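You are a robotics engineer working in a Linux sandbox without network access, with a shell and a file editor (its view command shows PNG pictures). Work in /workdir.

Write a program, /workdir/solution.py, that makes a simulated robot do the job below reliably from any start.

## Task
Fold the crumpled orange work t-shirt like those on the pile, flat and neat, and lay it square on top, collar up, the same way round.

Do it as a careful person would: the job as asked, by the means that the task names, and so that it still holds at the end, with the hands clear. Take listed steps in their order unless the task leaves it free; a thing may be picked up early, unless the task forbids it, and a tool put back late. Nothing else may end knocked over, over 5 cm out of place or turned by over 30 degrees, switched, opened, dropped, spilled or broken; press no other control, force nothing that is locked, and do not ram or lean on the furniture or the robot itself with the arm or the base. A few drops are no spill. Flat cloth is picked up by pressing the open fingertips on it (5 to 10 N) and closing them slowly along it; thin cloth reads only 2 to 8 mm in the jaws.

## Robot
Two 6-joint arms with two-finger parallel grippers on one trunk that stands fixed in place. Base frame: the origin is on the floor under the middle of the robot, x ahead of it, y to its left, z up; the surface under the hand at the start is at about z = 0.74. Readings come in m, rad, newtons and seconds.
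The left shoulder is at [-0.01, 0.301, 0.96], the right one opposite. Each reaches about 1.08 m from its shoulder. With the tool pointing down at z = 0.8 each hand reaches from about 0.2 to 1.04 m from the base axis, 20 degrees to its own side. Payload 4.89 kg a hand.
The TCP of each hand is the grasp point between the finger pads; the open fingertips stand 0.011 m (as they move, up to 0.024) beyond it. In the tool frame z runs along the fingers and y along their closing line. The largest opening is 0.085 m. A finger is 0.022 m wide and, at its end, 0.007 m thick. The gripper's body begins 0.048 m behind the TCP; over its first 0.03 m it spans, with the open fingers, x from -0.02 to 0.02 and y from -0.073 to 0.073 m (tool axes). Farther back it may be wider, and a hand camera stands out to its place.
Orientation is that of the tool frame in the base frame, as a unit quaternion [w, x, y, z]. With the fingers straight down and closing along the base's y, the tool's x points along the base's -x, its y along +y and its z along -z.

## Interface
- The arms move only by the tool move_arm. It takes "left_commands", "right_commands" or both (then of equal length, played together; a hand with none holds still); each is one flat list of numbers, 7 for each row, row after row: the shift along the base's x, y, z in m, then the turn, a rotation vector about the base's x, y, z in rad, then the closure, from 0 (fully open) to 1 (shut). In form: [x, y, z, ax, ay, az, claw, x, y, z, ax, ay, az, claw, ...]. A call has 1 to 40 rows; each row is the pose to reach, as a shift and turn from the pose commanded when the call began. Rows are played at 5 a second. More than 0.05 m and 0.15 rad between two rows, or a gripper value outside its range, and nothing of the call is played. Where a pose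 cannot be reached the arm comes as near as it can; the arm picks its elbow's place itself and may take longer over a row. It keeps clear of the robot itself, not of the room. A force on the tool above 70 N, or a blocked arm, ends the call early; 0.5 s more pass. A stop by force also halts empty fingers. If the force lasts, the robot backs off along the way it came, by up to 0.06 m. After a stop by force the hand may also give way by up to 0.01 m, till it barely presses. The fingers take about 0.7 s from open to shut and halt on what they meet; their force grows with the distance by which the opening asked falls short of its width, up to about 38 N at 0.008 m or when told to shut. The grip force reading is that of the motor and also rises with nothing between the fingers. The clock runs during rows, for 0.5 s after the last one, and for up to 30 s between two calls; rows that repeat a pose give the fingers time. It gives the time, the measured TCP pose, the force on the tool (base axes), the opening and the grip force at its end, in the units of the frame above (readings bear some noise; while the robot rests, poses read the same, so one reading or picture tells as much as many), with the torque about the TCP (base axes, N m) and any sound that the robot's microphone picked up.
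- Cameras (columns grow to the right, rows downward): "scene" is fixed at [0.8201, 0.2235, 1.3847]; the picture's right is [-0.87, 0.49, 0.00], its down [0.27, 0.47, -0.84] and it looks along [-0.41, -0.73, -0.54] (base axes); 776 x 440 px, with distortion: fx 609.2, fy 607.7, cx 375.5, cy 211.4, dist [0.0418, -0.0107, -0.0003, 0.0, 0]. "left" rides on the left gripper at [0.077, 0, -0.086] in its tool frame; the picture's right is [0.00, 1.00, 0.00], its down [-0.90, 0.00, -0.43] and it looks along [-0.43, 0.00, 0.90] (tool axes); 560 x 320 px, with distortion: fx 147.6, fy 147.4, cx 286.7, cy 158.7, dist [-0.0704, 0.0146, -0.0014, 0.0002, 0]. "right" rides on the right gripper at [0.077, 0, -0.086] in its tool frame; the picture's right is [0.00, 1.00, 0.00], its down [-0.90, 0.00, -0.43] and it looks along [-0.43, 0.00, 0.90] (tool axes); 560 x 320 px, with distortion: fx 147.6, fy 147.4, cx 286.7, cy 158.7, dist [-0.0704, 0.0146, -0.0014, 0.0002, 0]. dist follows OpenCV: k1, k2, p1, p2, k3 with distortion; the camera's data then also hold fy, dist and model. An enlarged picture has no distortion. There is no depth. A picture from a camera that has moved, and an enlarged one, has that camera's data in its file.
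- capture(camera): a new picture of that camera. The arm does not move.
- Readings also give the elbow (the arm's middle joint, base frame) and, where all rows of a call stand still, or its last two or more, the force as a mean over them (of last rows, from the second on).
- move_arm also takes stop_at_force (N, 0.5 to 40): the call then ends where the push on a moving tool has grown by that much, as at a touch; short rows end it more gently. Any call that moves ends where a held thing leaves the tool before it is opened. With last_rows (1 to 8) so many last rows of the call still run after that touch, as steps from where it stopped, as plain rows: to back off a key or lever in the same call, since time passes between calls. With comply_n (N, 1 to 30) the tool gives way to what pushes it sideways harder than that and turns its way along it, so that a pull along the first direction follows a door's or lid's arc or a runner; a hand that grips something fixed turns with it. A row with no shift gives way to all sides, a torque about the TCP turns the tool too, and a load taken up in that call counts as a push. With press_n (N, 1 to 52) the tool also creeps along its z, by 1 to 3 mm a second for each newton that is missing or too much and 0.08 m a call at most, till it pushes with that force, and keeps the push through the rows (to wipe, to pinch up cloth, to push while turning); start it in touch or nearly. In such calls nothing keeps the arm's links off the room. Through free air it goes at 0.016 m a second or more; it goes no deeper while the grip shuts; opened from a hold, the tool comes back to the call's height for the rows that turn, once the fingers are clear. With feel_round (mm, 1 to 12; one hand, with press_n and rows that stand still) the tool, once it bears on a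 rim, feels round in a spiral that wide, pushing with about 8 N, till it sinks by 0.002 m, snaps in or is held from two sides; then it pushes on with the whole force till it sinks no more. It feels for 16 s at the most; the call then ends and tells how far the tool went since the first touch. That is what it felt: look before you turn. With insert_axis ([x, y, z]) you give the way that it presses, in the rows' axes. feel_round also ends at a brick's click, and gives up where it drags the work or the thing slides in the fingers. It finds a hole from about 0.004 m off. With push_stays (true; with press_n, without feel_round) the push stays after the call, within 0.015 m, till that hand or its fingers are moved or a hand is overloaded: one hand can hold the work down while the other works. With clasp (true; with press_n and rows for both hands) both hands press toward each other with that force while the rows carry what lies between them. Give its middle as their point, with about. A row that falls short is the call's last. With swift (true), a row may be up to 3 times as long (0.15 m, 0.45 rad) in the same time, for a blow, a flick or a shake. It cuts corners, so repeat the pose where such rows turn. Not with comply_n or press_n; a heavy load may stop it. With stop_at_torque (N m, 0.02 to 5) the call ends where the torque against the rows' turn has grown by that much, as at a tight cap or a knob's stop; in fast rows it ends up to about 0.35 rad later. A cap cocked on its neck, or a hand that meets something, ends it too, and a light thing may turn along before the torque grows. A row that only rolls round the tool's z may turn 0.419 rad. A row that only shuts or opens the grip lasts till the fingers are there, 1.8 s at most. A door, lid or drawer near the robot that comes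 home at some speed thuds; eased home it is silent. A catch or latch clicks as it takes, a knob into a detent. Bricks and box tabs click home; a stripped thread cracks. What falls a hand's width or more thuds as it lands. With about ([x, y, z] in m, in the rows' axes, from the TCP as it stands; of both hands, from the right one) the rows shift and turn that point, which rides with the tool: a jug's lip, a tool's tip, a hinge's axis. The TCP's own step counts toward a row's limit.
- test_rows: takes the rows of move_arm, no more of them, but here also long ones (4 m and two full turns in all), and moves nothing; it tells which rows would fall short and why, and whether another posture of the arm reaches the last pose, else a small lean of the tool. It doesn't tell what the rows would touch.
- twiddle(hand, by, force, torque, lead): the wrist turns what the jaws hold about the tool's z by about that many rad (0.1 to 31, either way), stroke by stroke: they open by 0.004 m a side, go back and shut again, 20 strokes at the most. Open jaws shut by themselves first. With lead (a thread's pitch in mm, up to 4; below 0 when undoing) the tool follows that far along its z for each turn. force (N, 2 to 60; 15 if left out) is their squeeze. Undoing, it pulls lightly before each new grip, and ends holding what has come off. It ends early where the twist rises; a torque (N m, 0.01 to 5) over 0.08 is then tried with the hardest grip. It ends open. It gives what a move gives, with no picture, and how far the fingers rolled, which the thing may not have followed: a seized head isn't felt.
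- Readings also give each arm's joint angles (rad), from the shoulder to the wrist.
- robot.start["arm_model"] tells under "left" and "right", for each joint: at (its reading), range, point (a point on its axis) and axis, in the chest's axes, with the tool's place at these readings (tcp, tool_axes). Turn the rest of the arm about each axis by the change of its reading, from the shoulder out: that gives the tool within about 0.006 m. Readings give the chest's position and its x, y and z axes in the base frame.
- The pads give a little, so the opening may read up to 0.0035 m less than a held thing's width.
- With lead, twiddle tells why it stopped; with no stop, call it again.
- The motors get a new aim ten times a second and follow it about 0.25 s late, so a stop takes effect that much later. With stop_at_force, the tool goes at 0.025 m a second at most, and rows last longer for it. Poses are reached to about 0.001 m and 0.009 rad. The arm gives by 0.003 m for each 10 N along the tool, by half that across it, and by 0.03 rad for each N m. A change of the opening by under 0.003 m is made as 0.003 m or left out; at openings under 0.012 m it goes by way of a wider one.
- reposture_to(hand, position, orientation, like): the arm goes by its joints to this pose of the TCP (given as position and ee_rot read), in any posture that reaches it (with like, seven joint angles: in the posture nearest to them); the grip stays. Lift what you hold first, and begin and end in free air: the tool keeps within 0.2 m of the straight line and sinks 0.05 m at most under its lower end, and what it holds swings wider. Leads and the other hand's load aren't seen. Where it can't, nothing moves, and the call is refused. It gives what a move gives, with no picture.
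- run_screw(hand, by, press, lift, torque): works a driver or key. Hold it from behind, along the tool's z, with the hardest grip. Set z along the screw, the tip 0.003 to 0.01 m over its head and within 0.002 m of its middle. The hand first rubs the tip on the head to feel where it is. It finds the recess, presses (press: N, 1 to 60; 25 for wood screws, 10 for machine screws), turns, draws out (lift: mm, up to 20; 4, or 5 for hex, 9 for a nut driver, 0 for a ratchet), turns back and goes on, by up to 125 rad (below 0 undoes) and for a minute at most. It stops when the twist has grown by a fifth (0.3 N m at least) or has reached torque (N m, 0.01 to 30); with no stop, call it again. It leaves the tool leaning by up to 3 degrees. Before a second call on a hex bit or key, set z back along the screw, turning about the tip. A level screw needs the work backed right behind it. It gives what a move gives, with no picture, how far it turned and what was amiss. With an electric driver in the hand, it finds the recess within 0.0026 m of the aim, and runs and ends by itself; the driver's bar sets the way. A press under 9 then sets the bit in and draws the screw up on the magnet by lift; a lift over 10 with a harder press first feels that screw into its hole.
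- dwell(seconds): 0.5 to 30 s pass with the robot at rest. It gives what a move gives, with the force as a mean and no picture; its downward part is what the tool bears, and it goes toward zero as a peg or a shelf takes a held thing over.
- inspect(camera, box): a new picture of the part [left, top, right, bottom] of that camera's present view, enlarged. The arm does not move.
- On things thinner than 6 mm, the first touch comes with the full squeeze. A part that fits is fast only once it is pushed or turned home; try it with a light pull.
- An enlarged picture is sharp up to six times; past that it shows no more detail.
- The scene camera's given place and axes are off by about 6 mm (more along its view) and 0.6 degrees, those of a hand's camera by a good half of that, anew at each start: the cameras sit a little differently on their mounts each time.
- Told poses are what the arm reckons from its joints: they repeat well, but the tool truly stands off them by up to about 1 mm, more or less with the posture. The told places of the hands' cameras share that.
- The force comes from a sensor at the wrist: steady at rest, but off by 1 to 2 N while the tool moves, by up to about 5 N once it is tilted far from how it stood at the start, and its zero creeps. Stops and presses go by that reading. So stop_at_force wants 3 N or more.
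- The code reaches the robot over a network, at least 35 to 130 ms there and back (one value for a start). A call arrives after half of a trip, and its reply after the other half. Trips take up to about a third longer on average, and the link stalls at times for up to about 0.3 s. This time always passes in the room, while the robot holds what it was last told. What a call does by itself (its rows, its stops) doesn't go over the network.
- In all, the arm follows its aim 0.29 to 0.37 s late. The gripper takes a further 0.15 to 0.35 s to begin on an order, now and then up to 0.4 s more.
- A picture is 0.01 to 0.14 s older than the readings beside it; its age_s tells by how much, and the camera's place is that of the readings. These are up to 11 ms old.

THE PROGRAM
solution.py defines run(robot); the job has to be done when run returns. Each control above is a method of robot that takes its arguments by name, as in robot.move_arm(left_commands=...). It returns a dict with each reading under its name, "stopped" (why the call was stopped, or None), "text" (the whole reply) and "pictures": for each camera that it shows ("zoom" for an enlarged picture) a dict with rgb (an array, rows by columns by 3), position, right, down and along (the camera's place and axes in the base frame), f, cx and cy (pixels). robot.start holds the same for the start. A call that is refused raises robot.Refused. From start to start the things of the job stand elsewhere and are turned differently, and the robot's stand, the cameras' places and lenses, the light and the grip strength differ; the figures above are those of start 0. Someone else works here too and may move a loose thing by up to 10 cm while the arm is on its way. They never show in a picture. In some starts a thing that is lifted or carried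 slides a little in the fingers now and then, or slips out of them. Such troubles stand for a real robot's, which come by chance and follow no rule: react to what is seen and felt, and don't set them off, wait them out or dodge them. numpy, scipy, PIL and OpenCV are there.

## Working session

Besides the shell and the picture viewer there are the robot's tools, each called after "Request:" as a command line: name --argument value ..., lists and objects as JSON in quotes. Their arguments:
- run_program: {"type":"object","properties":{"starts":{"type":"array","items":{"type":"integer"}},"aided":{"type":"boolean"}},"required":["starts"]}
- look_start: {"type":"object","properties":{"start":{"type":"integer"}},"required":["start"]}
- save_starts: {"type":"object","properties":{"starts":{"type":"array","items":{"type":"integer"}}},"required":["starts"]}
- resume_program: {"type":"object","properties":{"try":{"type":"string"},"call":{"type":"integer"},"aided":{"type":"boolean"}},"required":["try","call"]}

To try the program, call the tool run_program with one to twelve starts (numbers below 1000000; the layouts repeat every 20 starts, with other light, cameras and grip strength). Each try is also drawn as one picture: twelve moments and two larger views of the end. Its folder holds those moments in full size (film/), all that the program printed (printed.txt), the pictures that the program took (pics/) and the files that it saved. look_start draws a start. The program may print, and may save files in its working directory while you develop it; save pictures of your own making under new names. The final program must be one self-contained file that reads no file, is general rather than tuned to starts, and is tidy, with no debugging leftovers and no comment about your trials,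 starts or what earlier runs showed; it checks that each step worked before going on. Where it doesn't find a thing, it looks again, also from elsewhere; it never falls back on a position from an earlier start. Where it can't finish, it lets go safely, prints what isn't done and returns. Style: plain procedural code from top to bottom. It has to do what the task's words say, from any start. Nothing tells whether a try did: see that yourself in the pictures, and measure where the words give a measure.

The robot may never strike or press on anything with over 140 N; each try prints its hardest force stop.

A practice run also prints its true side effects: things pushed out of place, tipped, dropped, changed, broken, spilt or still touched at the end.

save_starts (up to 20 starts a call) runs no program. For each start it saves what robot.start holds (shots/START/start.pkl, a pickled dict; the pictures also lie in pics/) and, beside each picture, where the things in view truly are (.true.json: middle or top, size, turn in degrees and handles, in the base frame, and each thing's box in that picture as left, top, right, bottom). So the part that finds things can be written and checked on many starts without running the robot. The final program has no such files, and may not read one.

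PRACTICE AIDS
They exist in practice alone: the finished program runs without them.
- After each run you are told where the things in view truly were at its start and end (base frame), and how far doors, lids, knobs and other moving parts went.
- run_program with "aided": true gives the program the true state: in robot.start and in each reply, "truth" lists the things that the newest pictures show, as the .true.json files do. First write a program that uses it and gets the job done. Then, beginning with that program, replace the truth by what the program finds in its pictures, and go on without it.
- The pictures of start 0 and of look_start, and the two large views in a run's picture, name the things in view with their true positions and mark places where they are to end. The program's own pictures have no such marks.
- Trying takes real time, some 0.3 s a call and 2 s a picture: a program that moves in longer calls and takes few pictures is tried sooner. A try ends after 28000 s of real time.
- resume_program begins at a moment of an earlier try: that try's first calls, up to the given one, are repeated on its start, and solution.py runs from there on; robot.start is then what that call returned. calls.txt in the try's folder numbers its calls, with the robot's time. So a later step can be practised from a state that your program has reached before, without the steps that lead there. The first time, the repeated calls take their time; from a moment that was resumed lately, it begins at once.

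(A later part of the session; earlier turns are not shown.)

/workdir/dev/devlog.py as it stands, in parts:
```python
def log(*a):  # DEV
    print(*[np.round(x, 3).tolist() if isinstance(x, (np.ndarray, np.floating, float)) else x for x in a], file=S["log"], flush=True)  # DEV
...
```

```bash
cd /workdir; ls runs | tail -30; cat dev/lg.py; cat dev/pk.py; cat dev/cs.py; nproc; free -g
```

```text
017_start32
017_start33
017_start34
017_start39
018_start11
019_start11
020_start40
020_start41
020_start42
020_start43
020_start44
020_start45
020_start47
020_start50
020_start51
020_start52
020_start54
020_start59
021_start60
021_start61
021_start62
021_start63
021_start64
021_start66
021_start68
021_start70
021_start72
021_start73
021_start76
021_start79
import sys,glob,re
for d in sorted(glob.glob(f'/workdir/runs/{sys.argv[1]}*')):
    print('==',d.split('/')[-1]); out=[]
    for l in open(d+'/log.txt'):
        l=l.strip()
        if l.startswith('fit'):
            m=re.match(r'fit (\d+) \[.*, (\S+)\] score (\S+) area (\S+) print (\S+) sides (.*)',l); out.append(f'\n #{m[1]} t{clk:.0f} th{float(m[2])*57.3%360:.0f} s{float(m[3]):.2f} A{m[4]} pr{float(m[5]):.0f} {m[6]}')
        elif l.startswith('edges'):
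            n=[float(x) for x in re.findall(r'[\d.]+',l)]
            out.append(' e'+''.join(str(min(9,int(x*10))) for x in n[:4])+(f' l{n[4]:.3f},{n[5]:.3f} w{n[6]:.3f}' if min(n[:4])>0.3 else ''))
        elif l.startswith('[LOOK]'): clk=float(re.search(r'clk (\S+)',l)[1])
        elif l.startswith('stretch'): out.append(' L'+l.split()[1])
        elif l.startswith('spread'): out.append(' '+('FLIP' if 'over True' in l else 'SPREAD')+('s' if 'sleeve True' in l else ''))
        elif l.startswith('! stopped'):
            if 'the force' not in l or '70' in l: out.append(' STOP:'+l[10:50])
        elif l.startswith('!'): out.append(' !'+l[2:12])
        elif l.startswith('?'): out.append(' ?')
        elif l.startswith('[pinched]'): out.append(' p('+','.join(str(round(float(w)*1000,1)) for w in re.findall(r'w(0\.0\d*)',l) if float(w)<0.03)+')')
        elif l.startswith('[pinch not'): out.append(' NOTREACHED')
        elif l.startswith('half'): out.append('\n   H'+re.sub(r"[' ]",'',l[4:]))
        elif l.startswith('truth'): out.append('\n     T'+re.sub(r"[' ]",'',l[5:]))
        elif l.split()[0] in ('PACKET','AMISS','home','taut','TOP'): out.append('\n   '+l)
    print(''.join(out)[1:]); print('  ',[l for l in open(d+'/log.txt') if l.startswith('[')][-1][:45])
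"""packet sheet: pk.py run starts -> half-folded, packet (with the pile's outline), end"""
import sys,glob,os,re
from vis import *
rows=[]
def centre(p,z):
    o=ortho(p,z=z,res=0.004,grid=False).astype(float); m=(o[...,0]>1.7*o[...,1])&(o[...,0]>50); r,c=np.nonzero(m); return 1.3-np.median(r)*.004,1.3-np.median(c)*.004
for s in sys.argv[2].split(','):
    d=f'/workdir/runs/{sys.argv[1]}_start{s}'
    for l in [l for l in open(d+'/log.txt') if l.startswith('PACKET')]:
        n=int(l.split()[1]); px,py,th=eval(l[l.index('['):l.index(']')+1]); ims=[]
        fs=sorted(glob.glob(d+'/p[0-9]*_*.pkl')); half=[f for f in fs if 'shirt' in f and int(os.path.basename(f)[1:3])<n][-1]
        for f,z,k in ((half,0.745,0),(glob.glob(d+f'/p{n:02d}_*.pkl')[0],0.785,1),((glob.glob(d+f'/p{n+1:02d}_pile.pkl')+[None])[0],0.785,2)):
            if not f: ims.append(np.zeros((380,320,3),np.uint8)); continue
            p=load(f); cx,cy=(px,py) if k==1 else centre(p,z); res=0.0018 if k==0 else 0.00125
            im=ortho(p,z=z,x0=cx-res*190,x1=cx+res*191,y0=cy-res*160,y1=cy+res*161,res=res,grid=False)[:380,:320].copy()
            if k==1:
                c,sn=np.cos(th),np.sin(th); P=[(px+c*u-sn*v,py+sn*u+c*v) for u,v in((-.143,-.186),(.143,-.186),(.143,.186),(-.143,.186))]
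                cv2.polylines(im,[np.array([((cy+res*161-y)/res,(cx+res*191-x)/res) for x,y in P]).round().astype(np.int32)],True,(0,0,255))
            cv2.putText(im,f'{s}:{os.path.basename(f)[1:3]}',(4,374),0,0.6,(255,255,255)); ims.append(im)
        rows.append(np.hstack(ims))
rows+=[np.zeros_like(rows[0])]*(len(rows)%2)
save('/workdir/pics/o1.png',np.vstack([np.hstack(rows[i:i+2]) for i in range(0,len(rows),2)]))
"""contact sheet: cs.py run starts pattern [max]"""
import sys,glob,os
from vis import *
run=sys.argv[1]; pat=sys.argv[3].split(','); mx=int(sys.argv[4]) if len(sys.argv)>4 else 7; skip=int(sys.argv[5]) if len(sys.argv)>5 else 1
rows=[]
for s in sys.argv[2].split(','):
    fs=[f for f in sorted(glob.glob(f'/workdir/runs/{run}_start{s}/p[0-9]*_*.pkl')) if any(p in os.path.basename(f) for p in pat)][skip:skip+mx]
    ims=[]
    for f in fs:
        p=load(f); c=p["position"]+p["along"]*(0.745-p["position"][2])/p["along"][2]
        cy=c[1]; im=ortho(p,x0=0.2,x1=1.1,y0=cy-0.52,y1=cy+0.52,res=0.004,grid=False)[:224,:258].copy()
        cv2.putText(im,f"{s}:{os.path.basename(f)[1:3]} y{cy:.2f}",(3,218),0,0.45,(255,255,255)); ims.append(im)
    ims+=[np.zeros((224,258,3),np.uint8)]*(-len(ims)%7)
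    rows+=[np.hstack(ims[i:i+7]) for i in range(0,len(ims),7)]
save('/workdir/pics/o1.png',np.vstack(rows))
2
               total        used        free      shared  buff/cache   available
Mem:               3           0           3           0           0           3
Swap:              0           0           0
```

```bash
cd /workdir; for d in runs/021_*; do echo "== $d"; grep -E "PACKET|AMISS|END|home" $d/log.txt | cut -c1-260; done
```

```text
== runs/021_start60
== runs/021_start61
PACKET 13 [0.571, -0.275, -1.558] creases 0.0 level [0.01, 0.005, -0.012, 0.004] min [0.008, 0.001, -0.018, 0.002] far [0.012, 0.011, -0.007, -0.007] print 29.72 [0.014, -0.012]
home [0.571, -0.275, -1.558] [0.019, 0.018, 0.001]
AMISS []
[END] real 3778 call 122 clk 294.6 stop None | l [0.4189, 0.6199, 1.1464] F[0.1, -0.2, 0.0] w0.084 g0.0 | r [0.4183, -0.6205, 1.1472] F[-1.2, -0.4, 1.1] w0.084 g0.0
== runs/021_start62
PACKET 14 [0.668, -0.18, -1.528] creases 0.24 level [0.007, 0.016, -0.01, 0.004] min [0.003, 0.012, -0.011, 0.0] far [0.008, 0.017, -0.006, -0.008] print 28.4 [0.032, -0.007]
home [0.674, -0.475, -1.557] [0.015, 0.025, 0.0]
AMISS ['its size is off', 'its front does not show in the middle']
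[END] real 3949 call 129 clk 348.8 stop None | l [0.4195, 0.6205, 1.1471] F[0.7, -0.3, 0.0] w0.0852 g0.1 | r [0.4199, -0.6196, 1.1465] F[0.8, 0.9, 0.1] w0.0828 g0.0
== runs/021_start63
PACKET 24 [0.469, -0.344, -1.512] creases 3.16 level [0.003, 0.018, -0.008, 0.002] min [-0.001, 0.014, -0.01, 0.002] far [0.005, 0.02, -0.003, -0.009] print 24.16 [0.019, -0.003]
== runs/021_start64
PACKET 13 [0.474, -0.272, -1.557] creases 0.0 level [0.006, 0.003, 0.006, 0.002] min [-0.007, -0.005, 0.001, 0.005] far [0.007, 0.003, 0.012, -0.005] print 29.16 [0.009, -0.012]
home [0.474, -0.272, -1.557] [0.015, 0.011, 0.02]
AMISS []
[END] real 3586 call 122 clk 282.9 stop None | l [0.4193, 0.62, 1.1477] F[-0.5, -0.1, 0.0] w0.0853 g0.0 | r [0.4188, -0.6205, 1.1465] F[0.3, -0.1, 0.5] w0.084 g0.0
== runs/021_start66
PACKET 21 [0.464, -0.338, -1.511] creases 2.8 level [0.006, 0.0, 0.007, 0.009] min [-0.009, -0.007, -0.002, 0.007] far [0.011, 0.005, 0.01, -0.004] print 26.96 [0.044, -0.005]
home [0.47, -0.475, -1.559] [0.017, 0.008, 0.016]
AMISS ['its front does not show in the middle']
[END] real 5021 call 193 clk 524.6 stop None | l [0.4195, 0.6194, 1.1464] F[-0.6, 0.1, 0.1] w0.084 g0.0 | r [0.4194, -0.6198, 1.1468] F[0.2, 1.1, 0.6] w0.0852 g0.1
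== runs/021_start68
PACKET 14 [0.664, -0.181, -1.512] creases 3.2 level [0.012, 0.011, -0.008, 0.005] min [0.01, 0.009, -0.01, 0.006] far [0.013, 0.015, -0.007, -0.006] print 31.84 [0.023, -0.016]
home [0.67, -0.372, -1.556] [0.029, 0.021, 0.003]
AMISS ['its size is off']
[END] real 4102 call 129 clk 357.8 stop None | l [0.4198, 0.6193, 1.1465] F[-0.1, -0.2, -0.4] w0.084 g0.0 | r [0.4195, -0.6197, 1.1463] F[0.4, -1.0, -0.4] w0.0852 g0.0
== runs/021_start70
PACKET 13 [0.765, -0.068, -1.537] creases 1.92 level [0.009, 0.01, 0.003, -0.002] min [0.008, 0.008, -0.007, -0.004] far [0.01, 0.018, 0.004, -0.015] print 25.6 [0.008, -0.016]
home [0.771, -0.473, -1.56] [0.025, 0.015, 0.01]
AMISS ['its size is off']
[END] real 3773 call 117 clk 323.1 stop None | l [0.4198, 0.6193, 1.1453] F[-0.5, -0.2, -0.9] w0.0847 g0.1 | r [0.4201, -0.6196, 1.1465] F[0.9, 0.4, -0.6] w0.0851 g0.0
== runs/021_start72
PACKET 22 [0.563, -0.274, -1.526] creases 3.32 level [-0.001, 0.003, 0.006, 0.0] min [-0.007, -0.006, -0.005, -0.008] far [0.001, 0.008, 0.01, -0.021] print 33.76 [-0.016, -0.039]
home [0.567, -0.675, -1.557] [0.009, 0.014, 0.013]
AMISS []
[END] real 4852 call 204 clk 574.5 stop None | l [0.4199, 0.62, 1.1496] F[-0.8, 0.4, 1.0] w0.0844 g0.1 | r [0.4198, -0.6199, 1.1489] F[-0.2, 0.2, 0.5] w0.0852 g0.0
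== runs/021_start73
PACKET 21 [0.566, -0.275, -1.495] creases 0.08 level [0.002, 0.012, 0.007, -0.004] min [-0.002, 0.007, -0.002, -0.005] far [0.003, 0.015, 0.01, -0.014] print 27.16 [0.018, -0.015]
home [0.572, -0.38, -1.552] [0.006, 0.033, 0.018]
AMISS []
[END] real 4962 call 193 clk 519.9 stop None | l [0.4199, 0.6199, 1.1473] F[0.1, -0.8, 0.6] w0.0836 g0.0 | r [0.4195, -0.6206, 1.1467] F[0.5, 0.5, 0.8] w0.0836 g0.0
== runs/021_start76
PACKET 19 [0.567, -0.274, -1.507] creases 0.0 level [0.003, 0.018, -0.007, -0.006] min [-0.001, 0.015, -0.009, -0.006] far [0.004, 0.019, -0.002, -0.014] print 25.28 [0.019, -0.016]
home [0.573, -0.48, -1.557] [0.006, 0.043, 0.002]
AMISS ['the pile is not in its place']
[END] real 4759 call 174 clk 495.0 stop None | l [0.4197, 0.6203, 1.1479] F[0.0, -0.1, 0.0] w0.0836 g0.0 | r [0.4191, -0.6209, 1.1466] F[-0.8, 0.5, 1.5] w0.0847 g0.0
== runs/021_start79
```

```bash
cd /workdir/dev; python3 pk.py 021 61,62,63,64,66,68,70,72,73,76; python3 lg.py 021_start6 | cut -c1-220
```

```text
== 021_start60
 #2 t7 th325 s0.54 A0.046 pr0 [] e0007 p(6.5,10.8) p(4.3,5.9) L0.709
 #5 t98 th18 s0.60 A0.174 pr1 [] e0663 p(5.2) STOP:stopped in row 26 (right hand): the held
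 #6 t128 th45 s0.65 A0.058 pr0 [] e0009 p(3.2) p(6.5,2.9) p(5.9,7.2) L0.726
 #9 t231 th218 s1.08 A0.182 pr1 [-1] e7008 p(5.9,4.0) SPREAD
 #10 t269 th182 s1.85 A0.302 pr1 [1, -1] e9999 l0.607,0.641 w0.425 p(2.0,4.0)
   taut 0.425 0.06 from 0.395
     T[[-0.14,0.32],[0.206,0.292],[0.274,0.201],[-0.161,0.168],[-0.008,0.339]]
   H[0.353,0.208,-1.56]creases14.52length0.357rough0.001sides0.252-0.168shoulders0.331collar0.771
 #12 t315 th253 s0.91 A0.141 pr1 [] e1009 STOP:stopped in row 2 (left hand): the force  p(0.0)
 #13 t336 th254 s0.87 A0.141 pr1 [] e2009 p(0.0)
 #14 t360 th252 s0.86 A0.138 pr1 [] e0009 p(2.3) p(2.3,0.0) p(2.3,0.0)
 #17 t442 th188 s0.51 A0.054 pr0 [] e0006 p(3.2) p(5.2,2.9) p(2.9,6.5) STOP:stopped in row 5 (right hand): the held  L0.762
 #20 t557 th288 s0.75 A0.074 pr0 [] e0006 p(5.2) p(4.0,3.2) p(3.6,6.8)
   [pinched] real 5179 call 223 clk 636.4 stop N
== 021_start61
 #2 t8 th319 s0.53 A0.045 pr0 [] e0006 p(10.8,3.6) p(3.2,3.2) L0.778
 #5 t91 th231 s1.73 A0.215 pr0 [-1] e9009 p(4.0,2.0) SPREAD
 #6 t135 th179 s1.80 A0.279 pr0 [1, -1] e9999 l0.580,0.616 w0.396 p(2.0,2.4) FLIPs
 #7 t169 th175 s2.08 A0.325 pr1 [1, -1] e9999 l0.631,0.629 w0.446 p(4.0,2.7) !right hand
   taut 0.446 0.025 from 0.44
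     T[[-0.221,0.293],[0.214,0.29],[0.244,0.236],[-0.226,0.231],[-0.026,0.336]]
   H[0.402,0.227,-1.56]creases1.2length0.355rough0.001sides0.253-0.231shoulders0.324collar1.0
     T[[-0.199,0.301],[0.236,0.293],[0.266,0.239],[-0.204,0.239],[-0.003,0.342]]
   H[0.402,0.227,-1.56]creases1.32length0.355rough0.001sides0.254-0.23shoulders0.324collar1.0 p(4.8,4.4)
     T[[0.723,-0.405,0.946],[0.688,-0.395,1.194],[0.628,-0.438,1.103],[0.614,-0.308,0.828]]
     T[[-0.063,0.142],[0.051,0.123],[-0.048,0.052],[0.021,0.042],[0.01,0.167]]0.821
   PACKET 13 [0.571, -0.275, -1.558] creases 0.0 level [0.01, 0.005, -0.012, 0.004] min [0.008, 0.001, -0.018, 0.002] far [0.012, 0.011, -0.007, -0.007] print 29.72 [0.014, -0.012]
   home [0.571, -0.275, -1.558] [0.019, 0.018, 0.001]
   AMISS []
   TOP a (0.821, [0.566, -0.275, 0.79], [[0.722, -0.426, 0.797], [0.717, -0.121, 0.787], [0.417, -0.134, 0.812], [0.403, -0.413, 0.805]])
   TOP 0.112 (0.82, [0.566, -0.275, 0.79])
   TOP -0.112 (0.814, [0.566, -0.275, 0.789])
   TOP b (0.814, [0.566, -0.275, 0.789], [[0.724, -0.426, 0.792], [0.717, -0.121, 0.784], [0.418, -0.132, 0.807], [0.403, -0.414, 0.8]])
   [END] real 3778 call 122 clk 294.6 stop None 
== 021_start62
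 #2 t9 th314 s0.55 A0.045 pr0 [] e0007 p(7.5,4.0) p(4.4,4.0) L0.748
 #5 t96 th230 s1.68 A0.217 pr0 [-1] e9009 p(6.0,4.0) SPREAD
 #6 t143 th181 s1.74 A0.289 pr0 [1, -1] e9999 l0.609,0.627 w0.409 p(3.2,3.6) FLIPs
 #7 t179 th175 s1.87 A0.3 pr1 [1, -1] e9999 l0.622,0.627 w0.429 p(4.4,3.6)
   taut 0.429 0.033 from 0.44
     T[[-0.233,0.307],[0.199,0.285],[0.255,0.244],[-0.228,0.233],[-0.011,0.35]]
   H[0.42,0.255,-1.56]creases0.0length0.366rough0.001sides0.236-0.243shoulders0.335collar1.0
     T[[-0.218,0.309],[0.213,0.282],[0.267,0.24],[-0.214,0.235],[0.004,0.35]]
   H[0.42,0.255,-1.56]creases0.0length0.366rough0.001sides0.238-0.243shoulders0.335collar1.0 p(3.2,6.0) p(6.4,7.5)
     T[[0.802,-0.295,0.941],[0.798,-0.294,1.216],[0.729,-0.331,1.112],[0.709,-0.249,0.847]]
     T[[-0.066,0.118],[0.061,0.122],[-0.04,0.045],[0.002,0.031],[0.028,0.17]]0.814
   PACKET 14 [0.668, -0.18, -1.528] creases 0.24 level [0.007, 0.016, -0.01, 0.004] min [0.003, 0.012, -0.011, 0.0] far [0.008, 0.017, -0.006, -0.008] print 28.4 [0.032, -0.007]
   home [0.674, -0.475, -1.557] [0.015, 0.025, 0.0]
   AMISS ['its size is off', 'its front does not show in the middle'] p(0.0)
   [END] real 3949 call 129 clk 348.8 stop None 
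== 021_start63
 #2 t8 th307 s0.56 A0.044 pr0 [] e0007 p(2.2,8.1) p(2.2,3.3) L0.735
 #5 t100 th228 s0.71 A0.182 pr0 [] e8006 p(3.0) p(6.3,2.2) L0.716
 #7 t167 th301 s0.80 A0.2 pr0 [1] e0807 p(3.3,1.9) SPREAD
 #8 t205 th81 s0.95 A0.23 pr0 [-1, 1] e9998 l0.548,0.550 w0.381 p(3.3,3.0) FLIPs
 #9 t240 th21 s1.62 A0.267 pr1 [1] e4919 p(3.3,3.3) SPREAD
 #10 t279 th2 s1.51 A0.258 pr1 [-1, 1] e9979 l0.577,0.613 w0.346 p(2.2,3.3) FLIPs
 #11 t311 th11 s1.28 A0.236 pr0 [-1] e8009 p(3.3,2.2) FLIPs
 #12 t348 th6 s1.34 A0.237 pr1 [] e7909 p(3.7) p(3.7,2.2) p(2.2,2.2) L0.806
 #15 t454 th311 s1.65 A0.211 pr0 [1] e0909 p(3.7,3.7) SPREAD
 #16 t491 th358 s1.84 A0.289 pr0 [-1, 1] e9999 l0.628,0.589 w0.411 p(3.7,3.0) FLIPs
 #17 t524 th6 s2.18 A0.324 pr1 [-1, 1] e9999 l0.635,0.639 w0.446 p(3.3,3.7)
   taut 0.446 0.03 from 0.44
     T[[-0.238,0.265],[0.224,0.291],[0.3,0.235],[-0.238,0.243],[0.001,0.35]]
   H[0.398,0.143,-1.575]creases0.0length0.374rough0.001sides0.245-0.247shoulders0.341collar1.0
     T[[-0.238,0.274],[0.224,0.302],[0.3,0.246],[-0.238,0.252],[0.001,0.36]]
   H[0.398,0.141,-1.571]creases0.0length0.374rough0.0sides0.243-0.249shoulders0.34collar1.0 p(3.3,3.7) p(7.0,6.3)
     T[[0.581,-0.452,0.914],[0.595,-0.457,1.204],[0.502,-0.515,1.127],[0.52,-0.42,0.832]]
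     T[[-0.046,0.096],[0.05,0.118],[-0.026,0.026],[0.014,0.044],[0.021,0.17]]0.825
   PACKET 24 [0.469, -0.344, -1.512] creases 3.16 level [0.003, 0.018, -0.008, 0.002] min [-0.001, 0.014, -0.01, 0.002] far [0.005, 0.02, -0.003, -0.009] print 24.16 [0.019, -0.003]
   [pushed] real 5197 call 229 clk 649.8 stop No
== 021_start64
 #2 t8 th330 s0.53 A0.045 pr0 [] e0006 p(10.9,3.1) p(4.0,3.1) L0.742
 #5 t92 th229 s1.79 A0.229 pr0 [-1] e9009 p(3.1,2.8) SPREAD
 #6 t129 th181 s2.04 A0.306 pr0 [1, -1] e9999 l0.631,0.630 w0.425 p(3.1,2.8) FLIPs
 #7 t162 th174 s2.01 A0.314 pr1 [1, -1] e9999 l0.626,0.628 w0.440 p(3.1,3.1) !right hand
   taut 0.44 0.036 from 0.44
     T[[-0.227,0.297],[0.201,0.286],[0.258,0.21],[-0.256,0.25],[-0.007,0.35]]
   H[0.411,0.206,-1.55]creases0.0length0.364rough0.001sides0.239-0.241shoulders0.332collar1.0
     T[[-0.22,0.298],[0.208,0.279],[0.263,0.202],[-0.25,0.252],[0.001,0.347]]
   H[0.411,0.206,-1.55]creases0.0length0.364rough0.001sides0.239-0.241shoulders0.332collar1.0 p(4.3,4.0)
     T[[0.544,-0.433,0.927],[0.564,-0.404,1.193],[0.505,-0.433,1.111],[0.518,-0.31,0.823]]
     T[[-0.021,0.077],[0.035,0.083],[-0.044,0.023],[0.03,0.034],[0.012,0.17]]0.829
   PACKET 13 [0.474, -0.272, -1.557] creases 0.0 level [0.006, 0.003, 0.006, 0.002] min [-0.007, -0.005, 0.001, 0.005] far [0.007, 0.003, 0.012, -0.005] print 29.16 [0.009, -0.012]
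   home [0.474, -0.272, -1.557] [0.015, 0.011, 0.02]
   AMISS []
   TOP a (0.829, [0.445, -0.267, 0.793], [[0.622, -0.415, 0.788], [0.622, -0.137, 0.795], [0.289, -0.157, 0.804], [0.291, -0.401, 0.809]])
   TOP 0.112 (0.829, [0.445, -0.267, 0.792])
   TOP -0.112 (0.818, [0.445, -0.267, 0.791])
   TOP b (0.818, [0.445, -0.267, 0.791], [[0.623, -0.416, 0.784], [0.621, -0.139, 0.796], [0.293, -0.154, 0.792], [0.301, -0.415, 0.797]])
   [END] real 3586 call 122 clk 282.9 stop None 
== 021_start66
 #2 t9 th308 s0.53 A0.044 pr0 [] e0007 p(7.5,7.5) p(4.8,4.5) L0.695
 #5 t103 th205 s0.66 A0.144 pr1 [] e2009 p(3.3) p(2.7,3.6) L0.699
 #7 t164 th92 s0.81 A0.21 pr0 [] e9990 p(3.6) p(3.6,3.9) L0.712
 #9 t234 th235 s1.63 A0.196 pr0 [-1] e6009 p(2.7,3.9) SPREAD
 #10 t273 th182 s1.77 A0.263 pr1 [1, -1] e8999 l0.540,0.569 w0.407 p(3.9,3.6) FLIPs
 #11 t309 th174 s1.88 A0.287 pr0 [1, -1] e9999 l0.571,0.551 w0.441 p(2.4,2.7) FLIPs
 #12 t340 th174 s1.62 A0.291 pr1 [1, -1] e9769 l0.598,0.607 w0.436 p(2.4,3.3) FLIPs
 #13 t372 th176 s1.80 A0.294 pr0 [1, -1] e8999 l0.583,0.628 w0.389 p(2.4,3.3) FLIPs
 #14 t404 th177 s1.79 A0.303 pr1 [] e9999 l0.622,0.609 w0.423 p(3.6,3.6)
   taut 0.423 0.032 from 0.44
     T[[-0.18,0.251],[0.202,0.256],[0.192,0.256],[-0.168,0.247],[-0.036,0.345]]
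   H[0.407,0.157,-1.558]creases7.8length0.36rough0.002sides0.241-0.219shoulders0.327collar1.0
     T[[-0.16,0.254],[0.222,0.254],[0.212,0.255],[-0.148,0.25],[-0.015,0.346]]
   H[0.407,0.159,-1.563]creases7.28length0.359rough0.001sides0.243-0.217shoulders0.328collar1.0 p(5.1,3.6)
     T[[0.528,-0.512,0.968],[0.567,-0.462,1.215],[0.54,-0.463,1.145],[0.475,-0.354,0.859]]
     T[[-0.067,0.06],[0.061,0.089],[-0.016,0.073],[-0.04,0.0],[-0.0,0.183]]0.83
   PACKET 21 [0.464, -0.338, -1.511] creases 2.8 level [0.006, 0.0, 0.007, 0.009] min [-0.009, -0.007, -0.002, 0.007] far [0.011, 0.005, 0.01, -0.004] print 26.96 [0.044, -0.005]
   home [0.47, -0.475, -1.559] [0.017, 0.008, 0.016]
   AMISS ['its front does not show in the middle']
   [END] real 5021 call 193 clk 524.6 stop None 
== 021_start68
 #2 t8 th212 s0.49 A0.047 pr0 [] e0007 p(7.6,4.0) p(8.0,3.6) L0.741
 #5 t103 th230 s1.66 A0.208 pr0 [-1] e9009 p(7.6,4.8) SPREAD
 #6 t143 th182 s1.74 A0.286 pr0 [1, -1] e9999 l0.612,0.630 w0.399 p(2.4,3.2) FLIPs
 #7 t181 th176 s1.87 A0.306 pr1 [1, -1] e9999 l0.627,0.635 w0.436 p(4.4,2.4)
   taut 0.436 0.041 from 0.44
     T[[-0.237,0.312],[0.211,0.295],[0.233,0.25],[-0.259,0.239],[-0.024,0.35]]
   H[0.418,0.313,-1.571]creases0.36length0.36rough0.001sides0.243-0.237shoulders0.328collar1.0
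     T[[-0.214,0.314],[0.234,0.297],[0.256,0.252],[-0.236,0.241],[-0.001,0.352]]
   H[0.417,0.311,-1.565]creases0.16length0.361rough0.001sides0.241-0.237shoulders0.328collar1.0 p(3.6,3.6) p(6.0,7.6)
     T[[0.816,-0.282,0.952],[0.806,-0.305,1.203],[0.736,-0.332,1.113],[0.701,-0.219,0.842]]
     T[[-0.062,0.128],[0.047,0.128],[-0.038,0.056],[0.01,0.035],[0.019,0.176]]0.816
   PACKET 14 [0.664, -0.181, -1.512] creases 3.2 level [0.012, 0.011, -0.008, 0.005] min [0.01, 0.009, -0.01, 0.006] far [0.013, 0.015, -0.007, -0.006] print 31.84 [0.023, -0.016]
   home [0.67, -0.372, -1.556] [0.029, 0.021, 0.003]
   AMISS ['its size is off'] p(0.0)
   [END] real 4102 call 129 clk 357.8 stop None 
```

View /workdir/pics/o1.png

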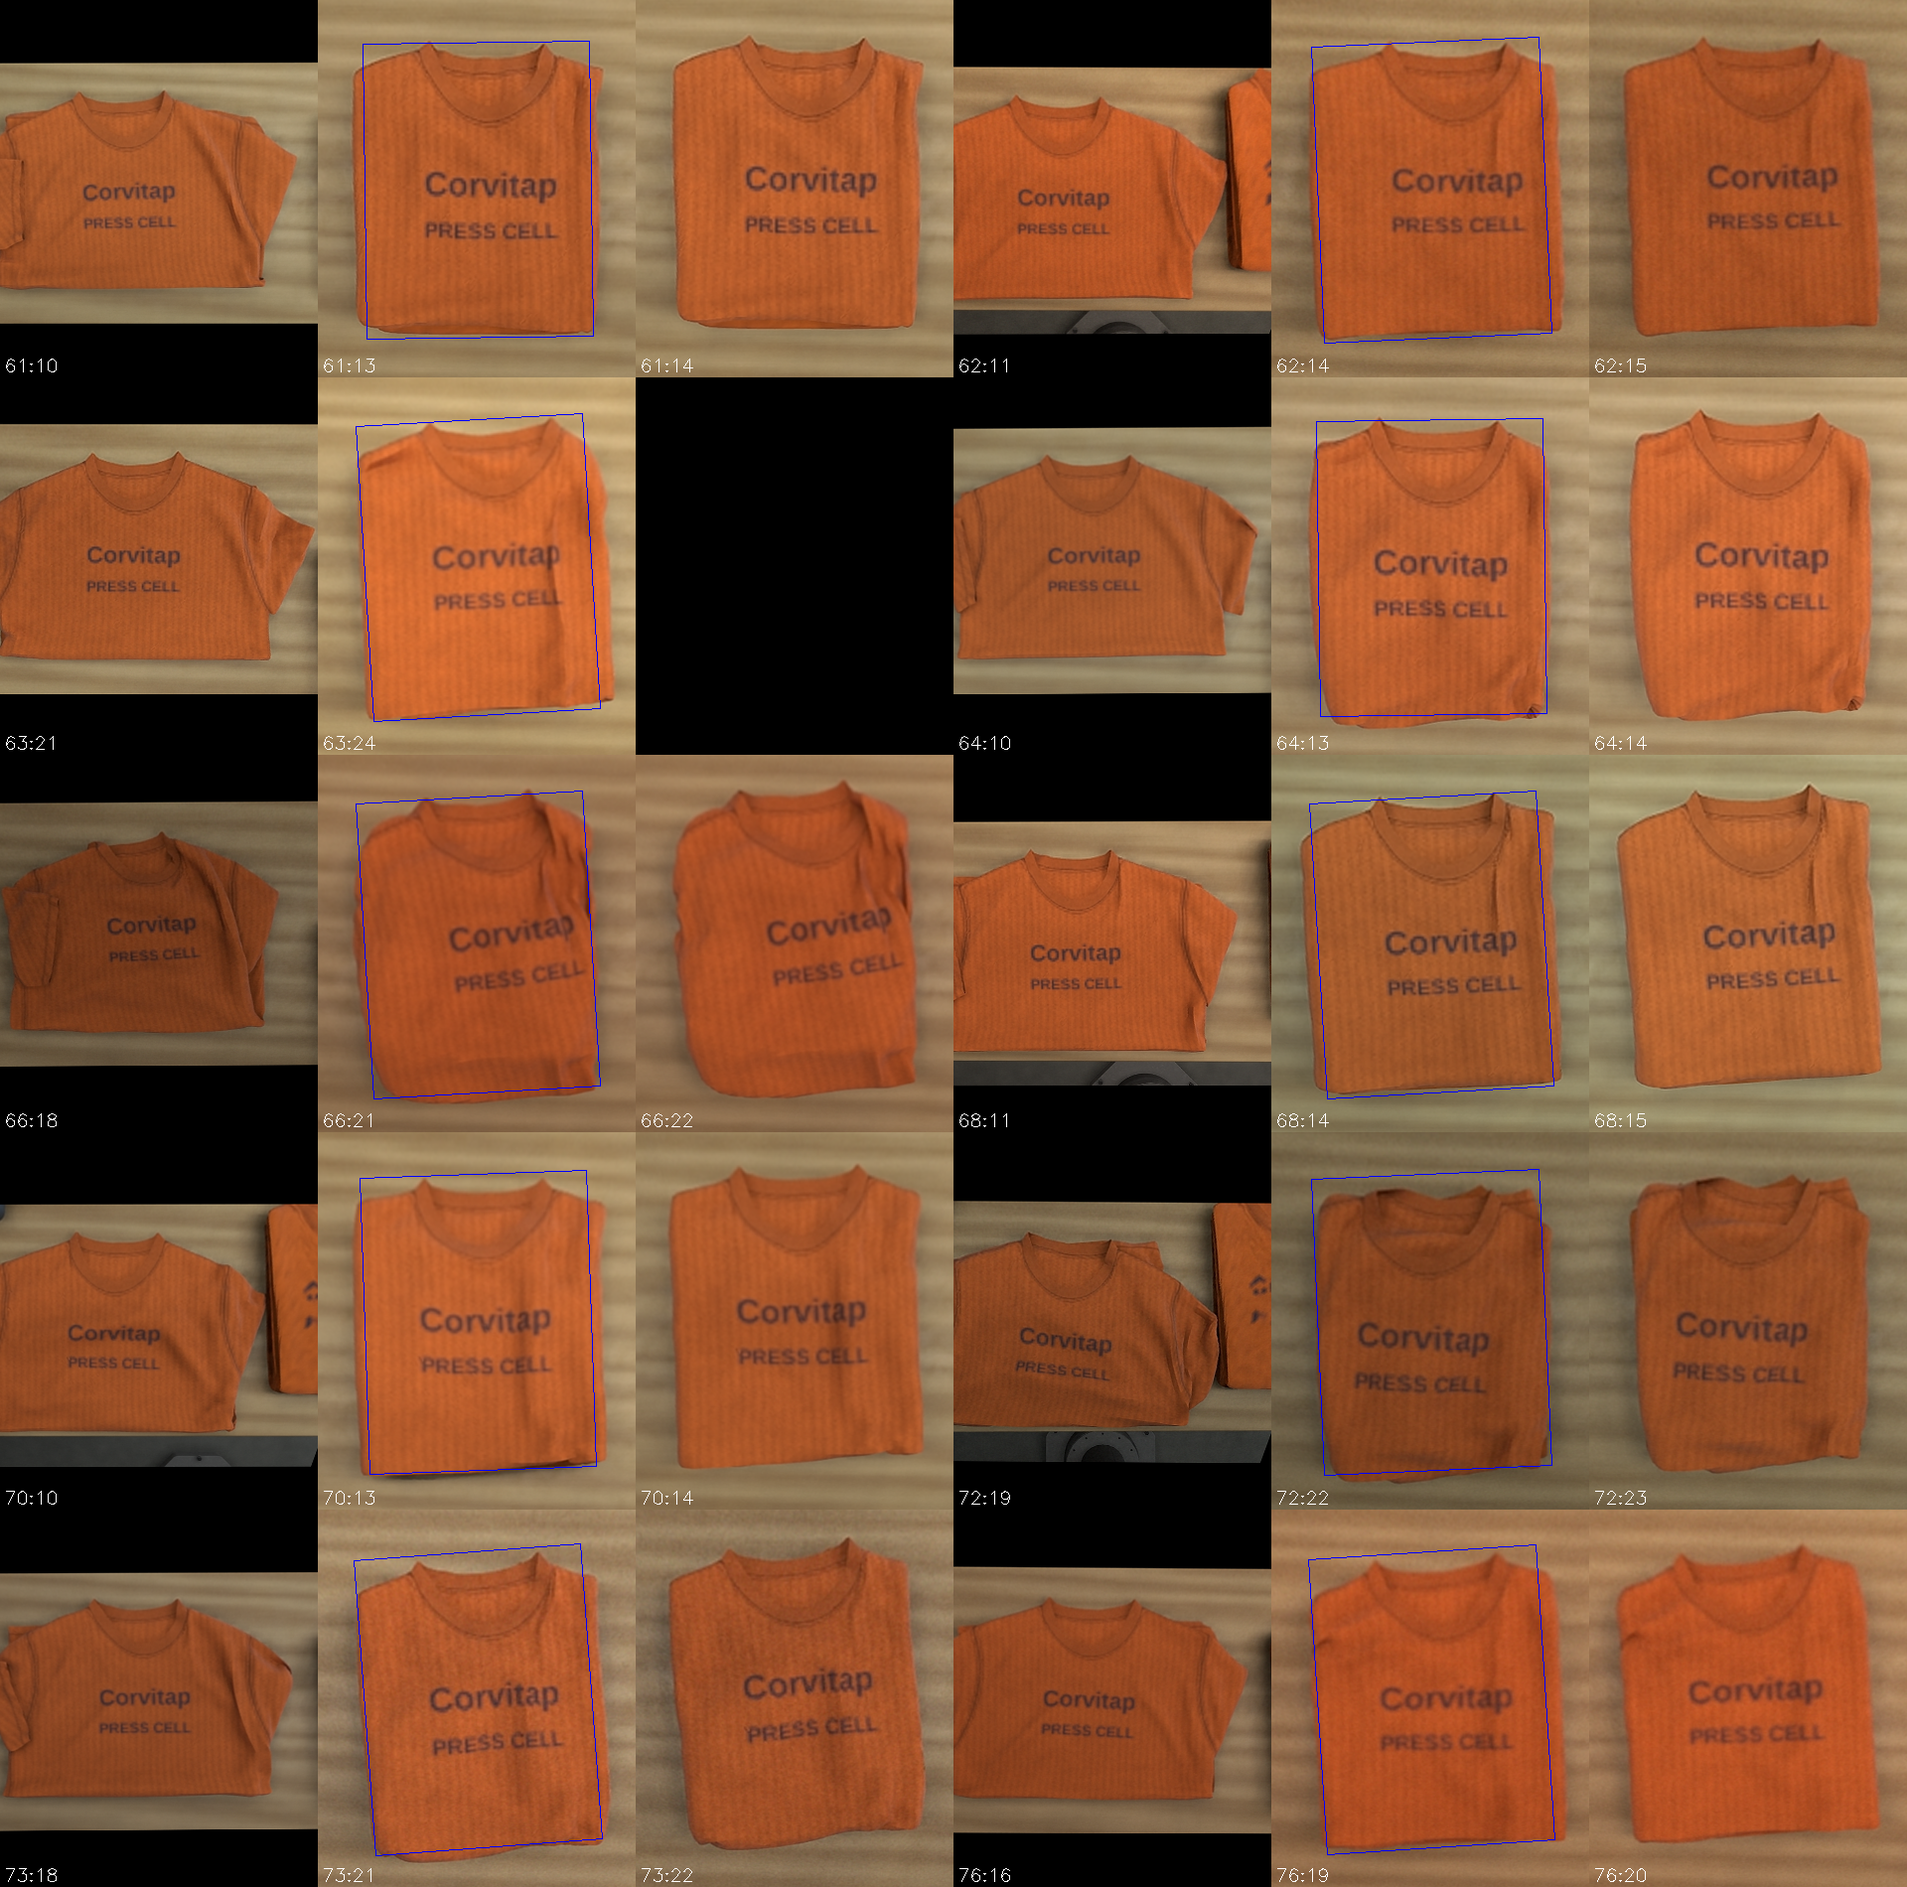

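```bash
cd /workdir; for s in 62 68 70; do echo == $s; tail -12 runs/021_start$s/log.txt | cut -c1-250; done; python3 - <<'E'
import re,glob
for d in sorted(glob.glob('/workdir/runs/02[01]_*')):
    L=[l for l in open(d+'/log.txt')]
    for i,l in enumerate(L):
        if l.startswith('[pinched]'):
            ws=re.findall(r'\| (\w) .*? w([\d.]+) g([-\d.]+)',l)
            for k,(h,w,g) in enumerate(ws):
                if 0<float(w)<0.03 and float(g)<6:
                    seq=[]
                    for m in L[i-1:i+8]:
                        if m.startswith('['):
                            x=re.findall(r'\| (\w) .*? w([\d.]+) g([-\d.]+)',m)[k]; seq.append(f"{m[1:m.index(']')]}:{float(x[1])*1000:.1f}/{x[2]}")
                        elif 'held' in m: seq.append('LOST')
                    print(d[-2:],h,' '.join(seq[:6]))
E
```

```text
== 62
[hanging] real 3627 call 99 clk 280.0 stop None | l [0.7257, -0.283, 1.2988] F[-1.7, -1.0, -1.5] w0.0064 g18.4 | r [0.5037, -0.3085, 1.3096] F[3.6, 1.2, -0.5] w0.0075 g21.4
  truth [[0.802, -0.295, 0.941], [0.798, -0.294, 1.216], [0.729, -0.331, 1.112], [0.709, -0.249, 0.847]]
[down] real 3716 call 102 clk 289.0 stop None | l [0.7296, -0.2974, 0.8236] F[1.1, 1.2, 0.0] w0.0064 g17.7 | r [0.5087, -0.3158, 0.8248] F[0.5, 1.4, 0.4] w0.0075 g21.2
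  truth [[-0.066, 0.118], [0.061, 0.122], [-0.04, 0.045], [0.002, 0.031], [0.028, 0.17]] 0.814
PACKET 14 [0.668, -0.18, -1.528] creases 0.24 level [0.007, 0.016, -0.01, 0.004] min [0.003, 0.012, -0.011, 0.0] far [0.008, 0.017, -0.006, -0.008] print 28.4 [0.032, -0.007]
[pushed] real 3825 call 110 clk 309.2 stop None | l [0.4198, 0.6205, 1.1469] F[0.5, -0.1, -0.2] w0.0852 g0.1 | r [0.651, -0.3201, 0.7534] F[0.1, 3.9, 0.2] w0.0836 g1.0
home [0.674, -0.475, -1.557] [0.015, 0.025, 0.0]
AMISS ['its size is off', 'its front does not show in the middle']
spot right [0.778, -0.561] 90
[closed] real 3913 call 118 clk 329.2 stop None | l [0.4193, 0.6207, 1.147] F[0.5, -0.2, -0.6] w0.0852 g0.1 | r [0.7777, -0.562, 0.8113] F[-1.1, 1.3, 6.8] w0.0 g10.8
[pinched] real 3925 call 119 clk 330.7 stop None | l [0.4195, 0.6205, 1.147] F[0.4, -0.1, -0.8] w0.0852 g0.0 | r [0.7776, -0.562, 0.8196] F[0.4, 1.2, 0.0] w0.0 g10.7
[END] real 3949 call 129 clk 348.8 stop None | l [0.4195, 0.6205, 1.1471] F[0.7, -0.3, 0.0] w0.0852 g0.1 | r [0.4199, -0.6196, 1.1465] F[0.8, 0.9, 0.1] w0.0828 g0.0
== 68
[hanging] real 3808 call 99 clk 286.9 stop None | l [0.7315, -0.2829, 1.2981] F[-4.2, -0.4, 0.0] w0.006 g19.8 | r [0.5039, -0.3108, 1.31] F[3.3, -0.3, -0.7] w0.0076 g4.2
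  truth [[0.816, -0.282, 0.952], [0.806, -0.305, 1.203], [0.736, -0.332, 1.113], [0.701, -0.219, 0.842]]
[down] real 3892 call 102 clk 295.9 stop None | l [0.7353, -0.2979, 0.8235] F[-0.5, 1.5, 0.3] w0.006 g19.7 | r [0.5101, -0.3187, 0.8253] F[0.0, 0.0, -0.1] w0.0076 g3.4
  truth [[-0.062, 0.128], [0.047, 0.128], [-0.038, 0.056], [0.01, 0.035], [0.019, 0.176]] 0.816
PACKET 14 [0.664, -0.181, -1.512] creases 3.2 level [0.012, 0.011, -0.008, 0.005] min [0.01, 0.009, -0.01, 0.006] far [0.013, 0.015, -0.007, -0.006] print 31.84 [0.023, -0.016]
[pushed] real 3969 call 110 clk 314.8 stop None | l [0.4194, 0.6198, 1.1468] F[0.1, 0.0, -0.5] w0.084 g0.0 | r [0.6449, -0.2178, 0.7536] F[-0.2, 2.5, 1.3] w0.084 g0.6
home [0.67, -0.372, -1.556] [0.029, 0.021, 0.003]
AMISS ['its size is off']
spot right [0.776, -0.455] 90
[closed] real 4068 call 118 clk 334.7 stop None | l [0.4193, 0.6194, 1.1469] F[-0.2, -0.5, -0.5] w0.084 g0.0 | r [0.776, -0.4556, 0.8105] F[1.4, 0.1, 6.4] w0.0 g14.0
[pinched] real 4078 call 119 clk 336.2 stop None | l [0.4195, 0.6193, 1.1469] F[-0.1, -0.2, -0.6] w0.084 g0.1 | r [0.7754, -0.4557, 0.8191] F[-0.2, -0.9, -0.6] w0.0 g13.8
[END] real 4102 call 129 clk 357.8 stop None | l [0.4198, 0.6193, 1.1465] F[-0.1, -0.2, -0.4] w0.084 g0.0 | r [0.4195, -0.6197, 1.1463] F[0.4, -1.0, -0.4] w0.0852 g0.0
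== 70
[hanging] real 3448 call 87 clk 254.2 stop None | l [0.8327, -0.1733, 1.2961] F[-4.8, 4.4, -1.7] w0.0077 g6.5 | r [0.6028, -0.1942, 1.3088] F[2.3, -0.2, -1.3] w0.0079 g6.5
  truth [[0.877, -0.169, 0.93], [0.874, -0.186, 1.228], [0.814, -0.225, 1.124], [0.803, -0.129, 0.827]]
[down] real 3544 call 90 clk 263.5 stop None | l [0.8373, -0.1873, 0.822] F[-0.2, 3.4, 0.7] w0.0079 g7.2 | r [0.6093, -0.2008, 0.8244] F[-0.1, 0.2, -0.5] w0.0079 g6.7
  truth [[-0.046, 0.09], [0.068, 0.114], [-0.03, 0.039], [0.021, 0.025], [0.015, 0.167]] 0.814
PACKET 13 [0.765, -0.068, -1.537] creases 1.92 level [0.009, 0.01, 0.003, -0.002] min [0.008, 0.008, -0.007, -0.004] far [0.01, 0.018, 0.004, -0.015] print 25.6 [0.008, -0.016]
[pushed] real 3658 call 98 clk 285.7 stop None | l [0.4195, 0.6193, 1.1453] F[0.4, 0.0, -0.4] w0.0847 g0.0 | r [0.7509, -0.3171, 0.7533] F[0.1, 0.9, 0.2] w0.0851 g0.2
home [0.771, -0.473, -1.56] [0.025, 0.015, 0.01]
AMISS ['its size is off']
spot right [0.874, -0.559] 90
[closed] real 3728 call 106 clk 301.8 stop None | l [0.4195, 0.6194, 1.1453] F[-0.4, 0.7, -1.0] w0.0847 g0.1 | r [0.8736, -0.5588, 0.8111] F[-1.1, -0.6, 6.7] w0.0015 g41.4
[pinched] real 3744 call 107 clk 303.4 stop None | l [0.4197, 0.6193, 1.1453] F[-0.3, 0.5, -0.7] w0.0847 g0.0 | r [0.8736, -0.5586, 0.8197] F[0.0, -0.5, -0.7] w0.0 g33.0
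[END] real 3773 call 117 clk 323.1 stop None | l [0.4198, 0.6193, 1.1453] F[-0.5, -0.2, -0.9] w0.0847 g0.1 | r [0.4201, -0.6196, 1.1465] F[0.9, 0.4, -0.6] w0.0851 g0.0
40 l pinched:7.6/3.0 hung:3.2/27.2 pinched:3.2/26.6 taut:3.2/26.8 hanging:2.9/26.0
40 r pinched:5.8/2.5 hanging:3.2/30.8 down:3.2/31.0 LOOK:83.2/0.0
41 r pinched:4.1/5.3 hanging:4.1/4.9 down:4.1/4.7 LOOK:85.3/0.0
41 l pinched:4.8/4.2 taut:3.2/35.5 hanging:3.2/36.1 down:3.2/35.4
41 l pinched:8.8/4.5 hanging:4.3/27.4 down:4.1/26.1
42 l pinched:4.2/4.8 taut:4.2/5.1 hanging:4.2/4.7 down:4.2/4.7 LOOK:82.8/0.0
42 r pinched:7.2/4.3 taut:3.0/28.7 hanging:3.0/29.0 down:3.0/28.8 LOOK:84.7/0.1
42 r pinched:8.7/5.4 taut:4.9/27.5 hanging:4.9/27.1 down:4.9/27.3 END:85.1/0.1
44 r pinched:8.3/3.2 hung:2.3/16.5 pinched:2.3/16.1 taut:2.3/16.1 hanging:2.3/15.7
44 l pinched:7.3/3.0 taut:3.1/22.8 hanging:3.1/22.1 down:2.9/22.3 LOOK:82.7/0.0
44 l pinched:8.3/2.3 LOOK:84.0/0.1 pinched:5.7/14.3 hung:3.6/22.3
44 r pinched:3.9/3.0 hung:2.9/22.4 pinched:2.9/22.7 taut:2.9/23.0 hanging:2.9/22.8
47 l pinched:5.1/5.3 taut:3.5/39.3 hanging:3.5/38.7 down:3.5/39.9
50 l pinched:6.9/3.7 hung:3.3/33.7 pinched:3.3/33.6 taut:3.3/33.4 hanging:3.3/33.1
50 l pinched:6.0/4.5 taut:3.6/33.3 hanging:3.6/33.6 down:3.6/34.1
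51 l pinched:6.8/4.3 hung:3.6/26.9 pinched:3.2/27.1 taut:3.2/27.0 hanging:3.2/26.8
51 r pinched:6.5/4.1 hanging:4.0/26.9 down:4.0/26.5 LOOK:85.1/0.0
51 r pinched:6.5/3.3 taut:4.0/26.4 hanging:4.0/27.1 down:4.0/27.0
51 l pinched:8.4/4.3 hanging:4.4/25.7 down:4.4/24.3 pushed:83.6/0.0
51 r pinched:8.4/4.1 hanging:3.6/20.4 down:3.6/20.8 pushed:85.1/0.6
52 r pinched:4.8/5.7 taut:2.4/41.6 hanging:2.4/41.9 down:2.4/41.4 LOOK:82.8/0.0
52 l pinched:4.8/4.0 hanging:3.2/41.6 down:3.2/41.6 LOOK:83.3/0.0
52 r pinched:6.0/4.4 taut:3.6/41.9 hanging:3.6/42.1 down:3.6/42.0
54 l pinched:7.2/2.8 taut:2.4/20.6 hanging:2.4/20.6 down:2.4/20.2 LOOK:85.1/0.2
54 l pinched:8.0/3.6 hanging:2.4/20.0 down:2.4/18.8 LOOK:85.1/0.1
54 r pinched:8.8/2.1 hanging:4.0/16.0 down:4.0/15.7 LOOK:85.1/0.0
54 r pinched:7.7/4.3 taut:3.2/23.1 hanging:3.2/24.1 down:3.2/23.8
59 l pinched:7.0/4.3 hung:3.7/27.6 pinched:3.7/27.6 taut:3.7/27.4 hanging:3.7/27.7
59 r pinched:7.0/3.6 LOST LOOK:85.1/0.0 pinched:85.1/0.1
59 r pinched:4.4/3.9 hanging:4.1/2.4 down:4.1/3.3 END:83.3/0.0
60 l closed:7.2/4.1 pinched:6.5/2.8 hung:6.8/3.7 closed:4.3/21.5 pinched:4.3/21.7 taut:4.3/22.1
60 r closed:5.9/4.4 pinched:5.2/3.0 LOST hung:0.0/18.3 LOOK:82.8/0.1
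60 r closed:7.6/5.1 pinched:7.2/4.0 taut:7.2/4.8 hanging:7.2/4.1 down:6.8/4.5 LOOK:85.1/0.0
60 l closed:5.9/5.1 pinched:5.9/4.6 hanging:5.6/4.1 down:5.6/3.8 LOOK:85.1/0.0
60 l closed:5.9/2.8 pinched:5.2/2.9 hung:2.9/21.8 closed:2.9/21.8 pinched:2.9/22.1 LOST
60 r closed:6.8/3.6 pinched:6.5/1.9 LOST taut:0.0/12.0 LOOK:85.1/0.1
60 r closed:6.5/6.2 pinched:5.2/4.1 hung:3.2/21.6 closed:3.2/22.2 pinched:3.2/21.7 hung:85.1/0.1
60 r closed:7.6/6.6 pinched:6.8/5.1
62 l closed:5.6/2.5 pinched:6.0/3.0 hanging:6.0/3.5 down:6.0/3.4 LOOK:85.2/0.0
63 l closed:8.1/7.1 pinched:6.3/3.1 taut:4.1/25.9 hanging:4.1/26.3 down:4.1/25.6 LOOK:85.1/0.1
66 r closed:8.1/5.8 pinched:7.5/3.9 hung:4.8/30.0 closed:4.5/30.2 pinched:4.5/30.0 taut:4.5/29.9
68 r closed:5.2/3.5 pinched:4.8/2.3 hanging:4.8/2.9 down:3.2/25.3 LOOK:85.2/0.1
68 r closed:8.4/6.2 pinched:7.6/4.4 hanging:7.6/4.2 down:7.6/3.4 pushed:84.0/0.6
70 l closed:5.3/4.8 pinched:4.8/4.4 hanging:3.3/40.9 down:3.3/40.7 LOOK:82.7/0.1
70 l closed:4.4/7.3 pinched:3.5/5.1 taut:3.5/3.8 hanging:2.4/40.8 down:2.4/40.6
72 r closed:4.8/5.7 pinched:4.8/5.3 taut:4.8/5.2 hanging:4.3/4.7 down:4.3/4.7 LOOK:85.2/0.0
72 l closed:5.6/6.0 pinched:5.6/4.9 taut:5.6/4.9 hanging:5.6/5.5 down:5.6/5.2 LOOK:85.2/0.0
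73 l closed:6.4/6.6 pinched:5.6/4.1 taut:3.6/36.0 hanging:3.6/35.9 down:3.6/35.6 LOOK:85.3/0.0
76 r closed:4.8/4.9 pinched:4.4/4.2 hung:3.3/36.9 closed:2.9/36.6 pinched:2.9/37.2 taut:2.9/36.6
76 r closed:5.5/5.3 pinched:5.5/3.0 taut:3.3/37.1 hanging:3.3/37.0 down:3.3/36.2
79 l closed:7.7/5.8 pinched:7.3/5.2 taut:0.0/15.1 LOOK:84.5/0.0
79 r closed:7.3/4.6 pinched:7.3/3.3 taut:6.8/3.0 hanging:4.8/32.4 down:4.4/33.0 LOOK:85.1/0.1
79 r closed:7.9/7.7 pinched:7.3/4.8 taut:4.0/32.8 hanging:3.5/32.7 down:3.5/32.9 LOOK:82.7/0.0
```

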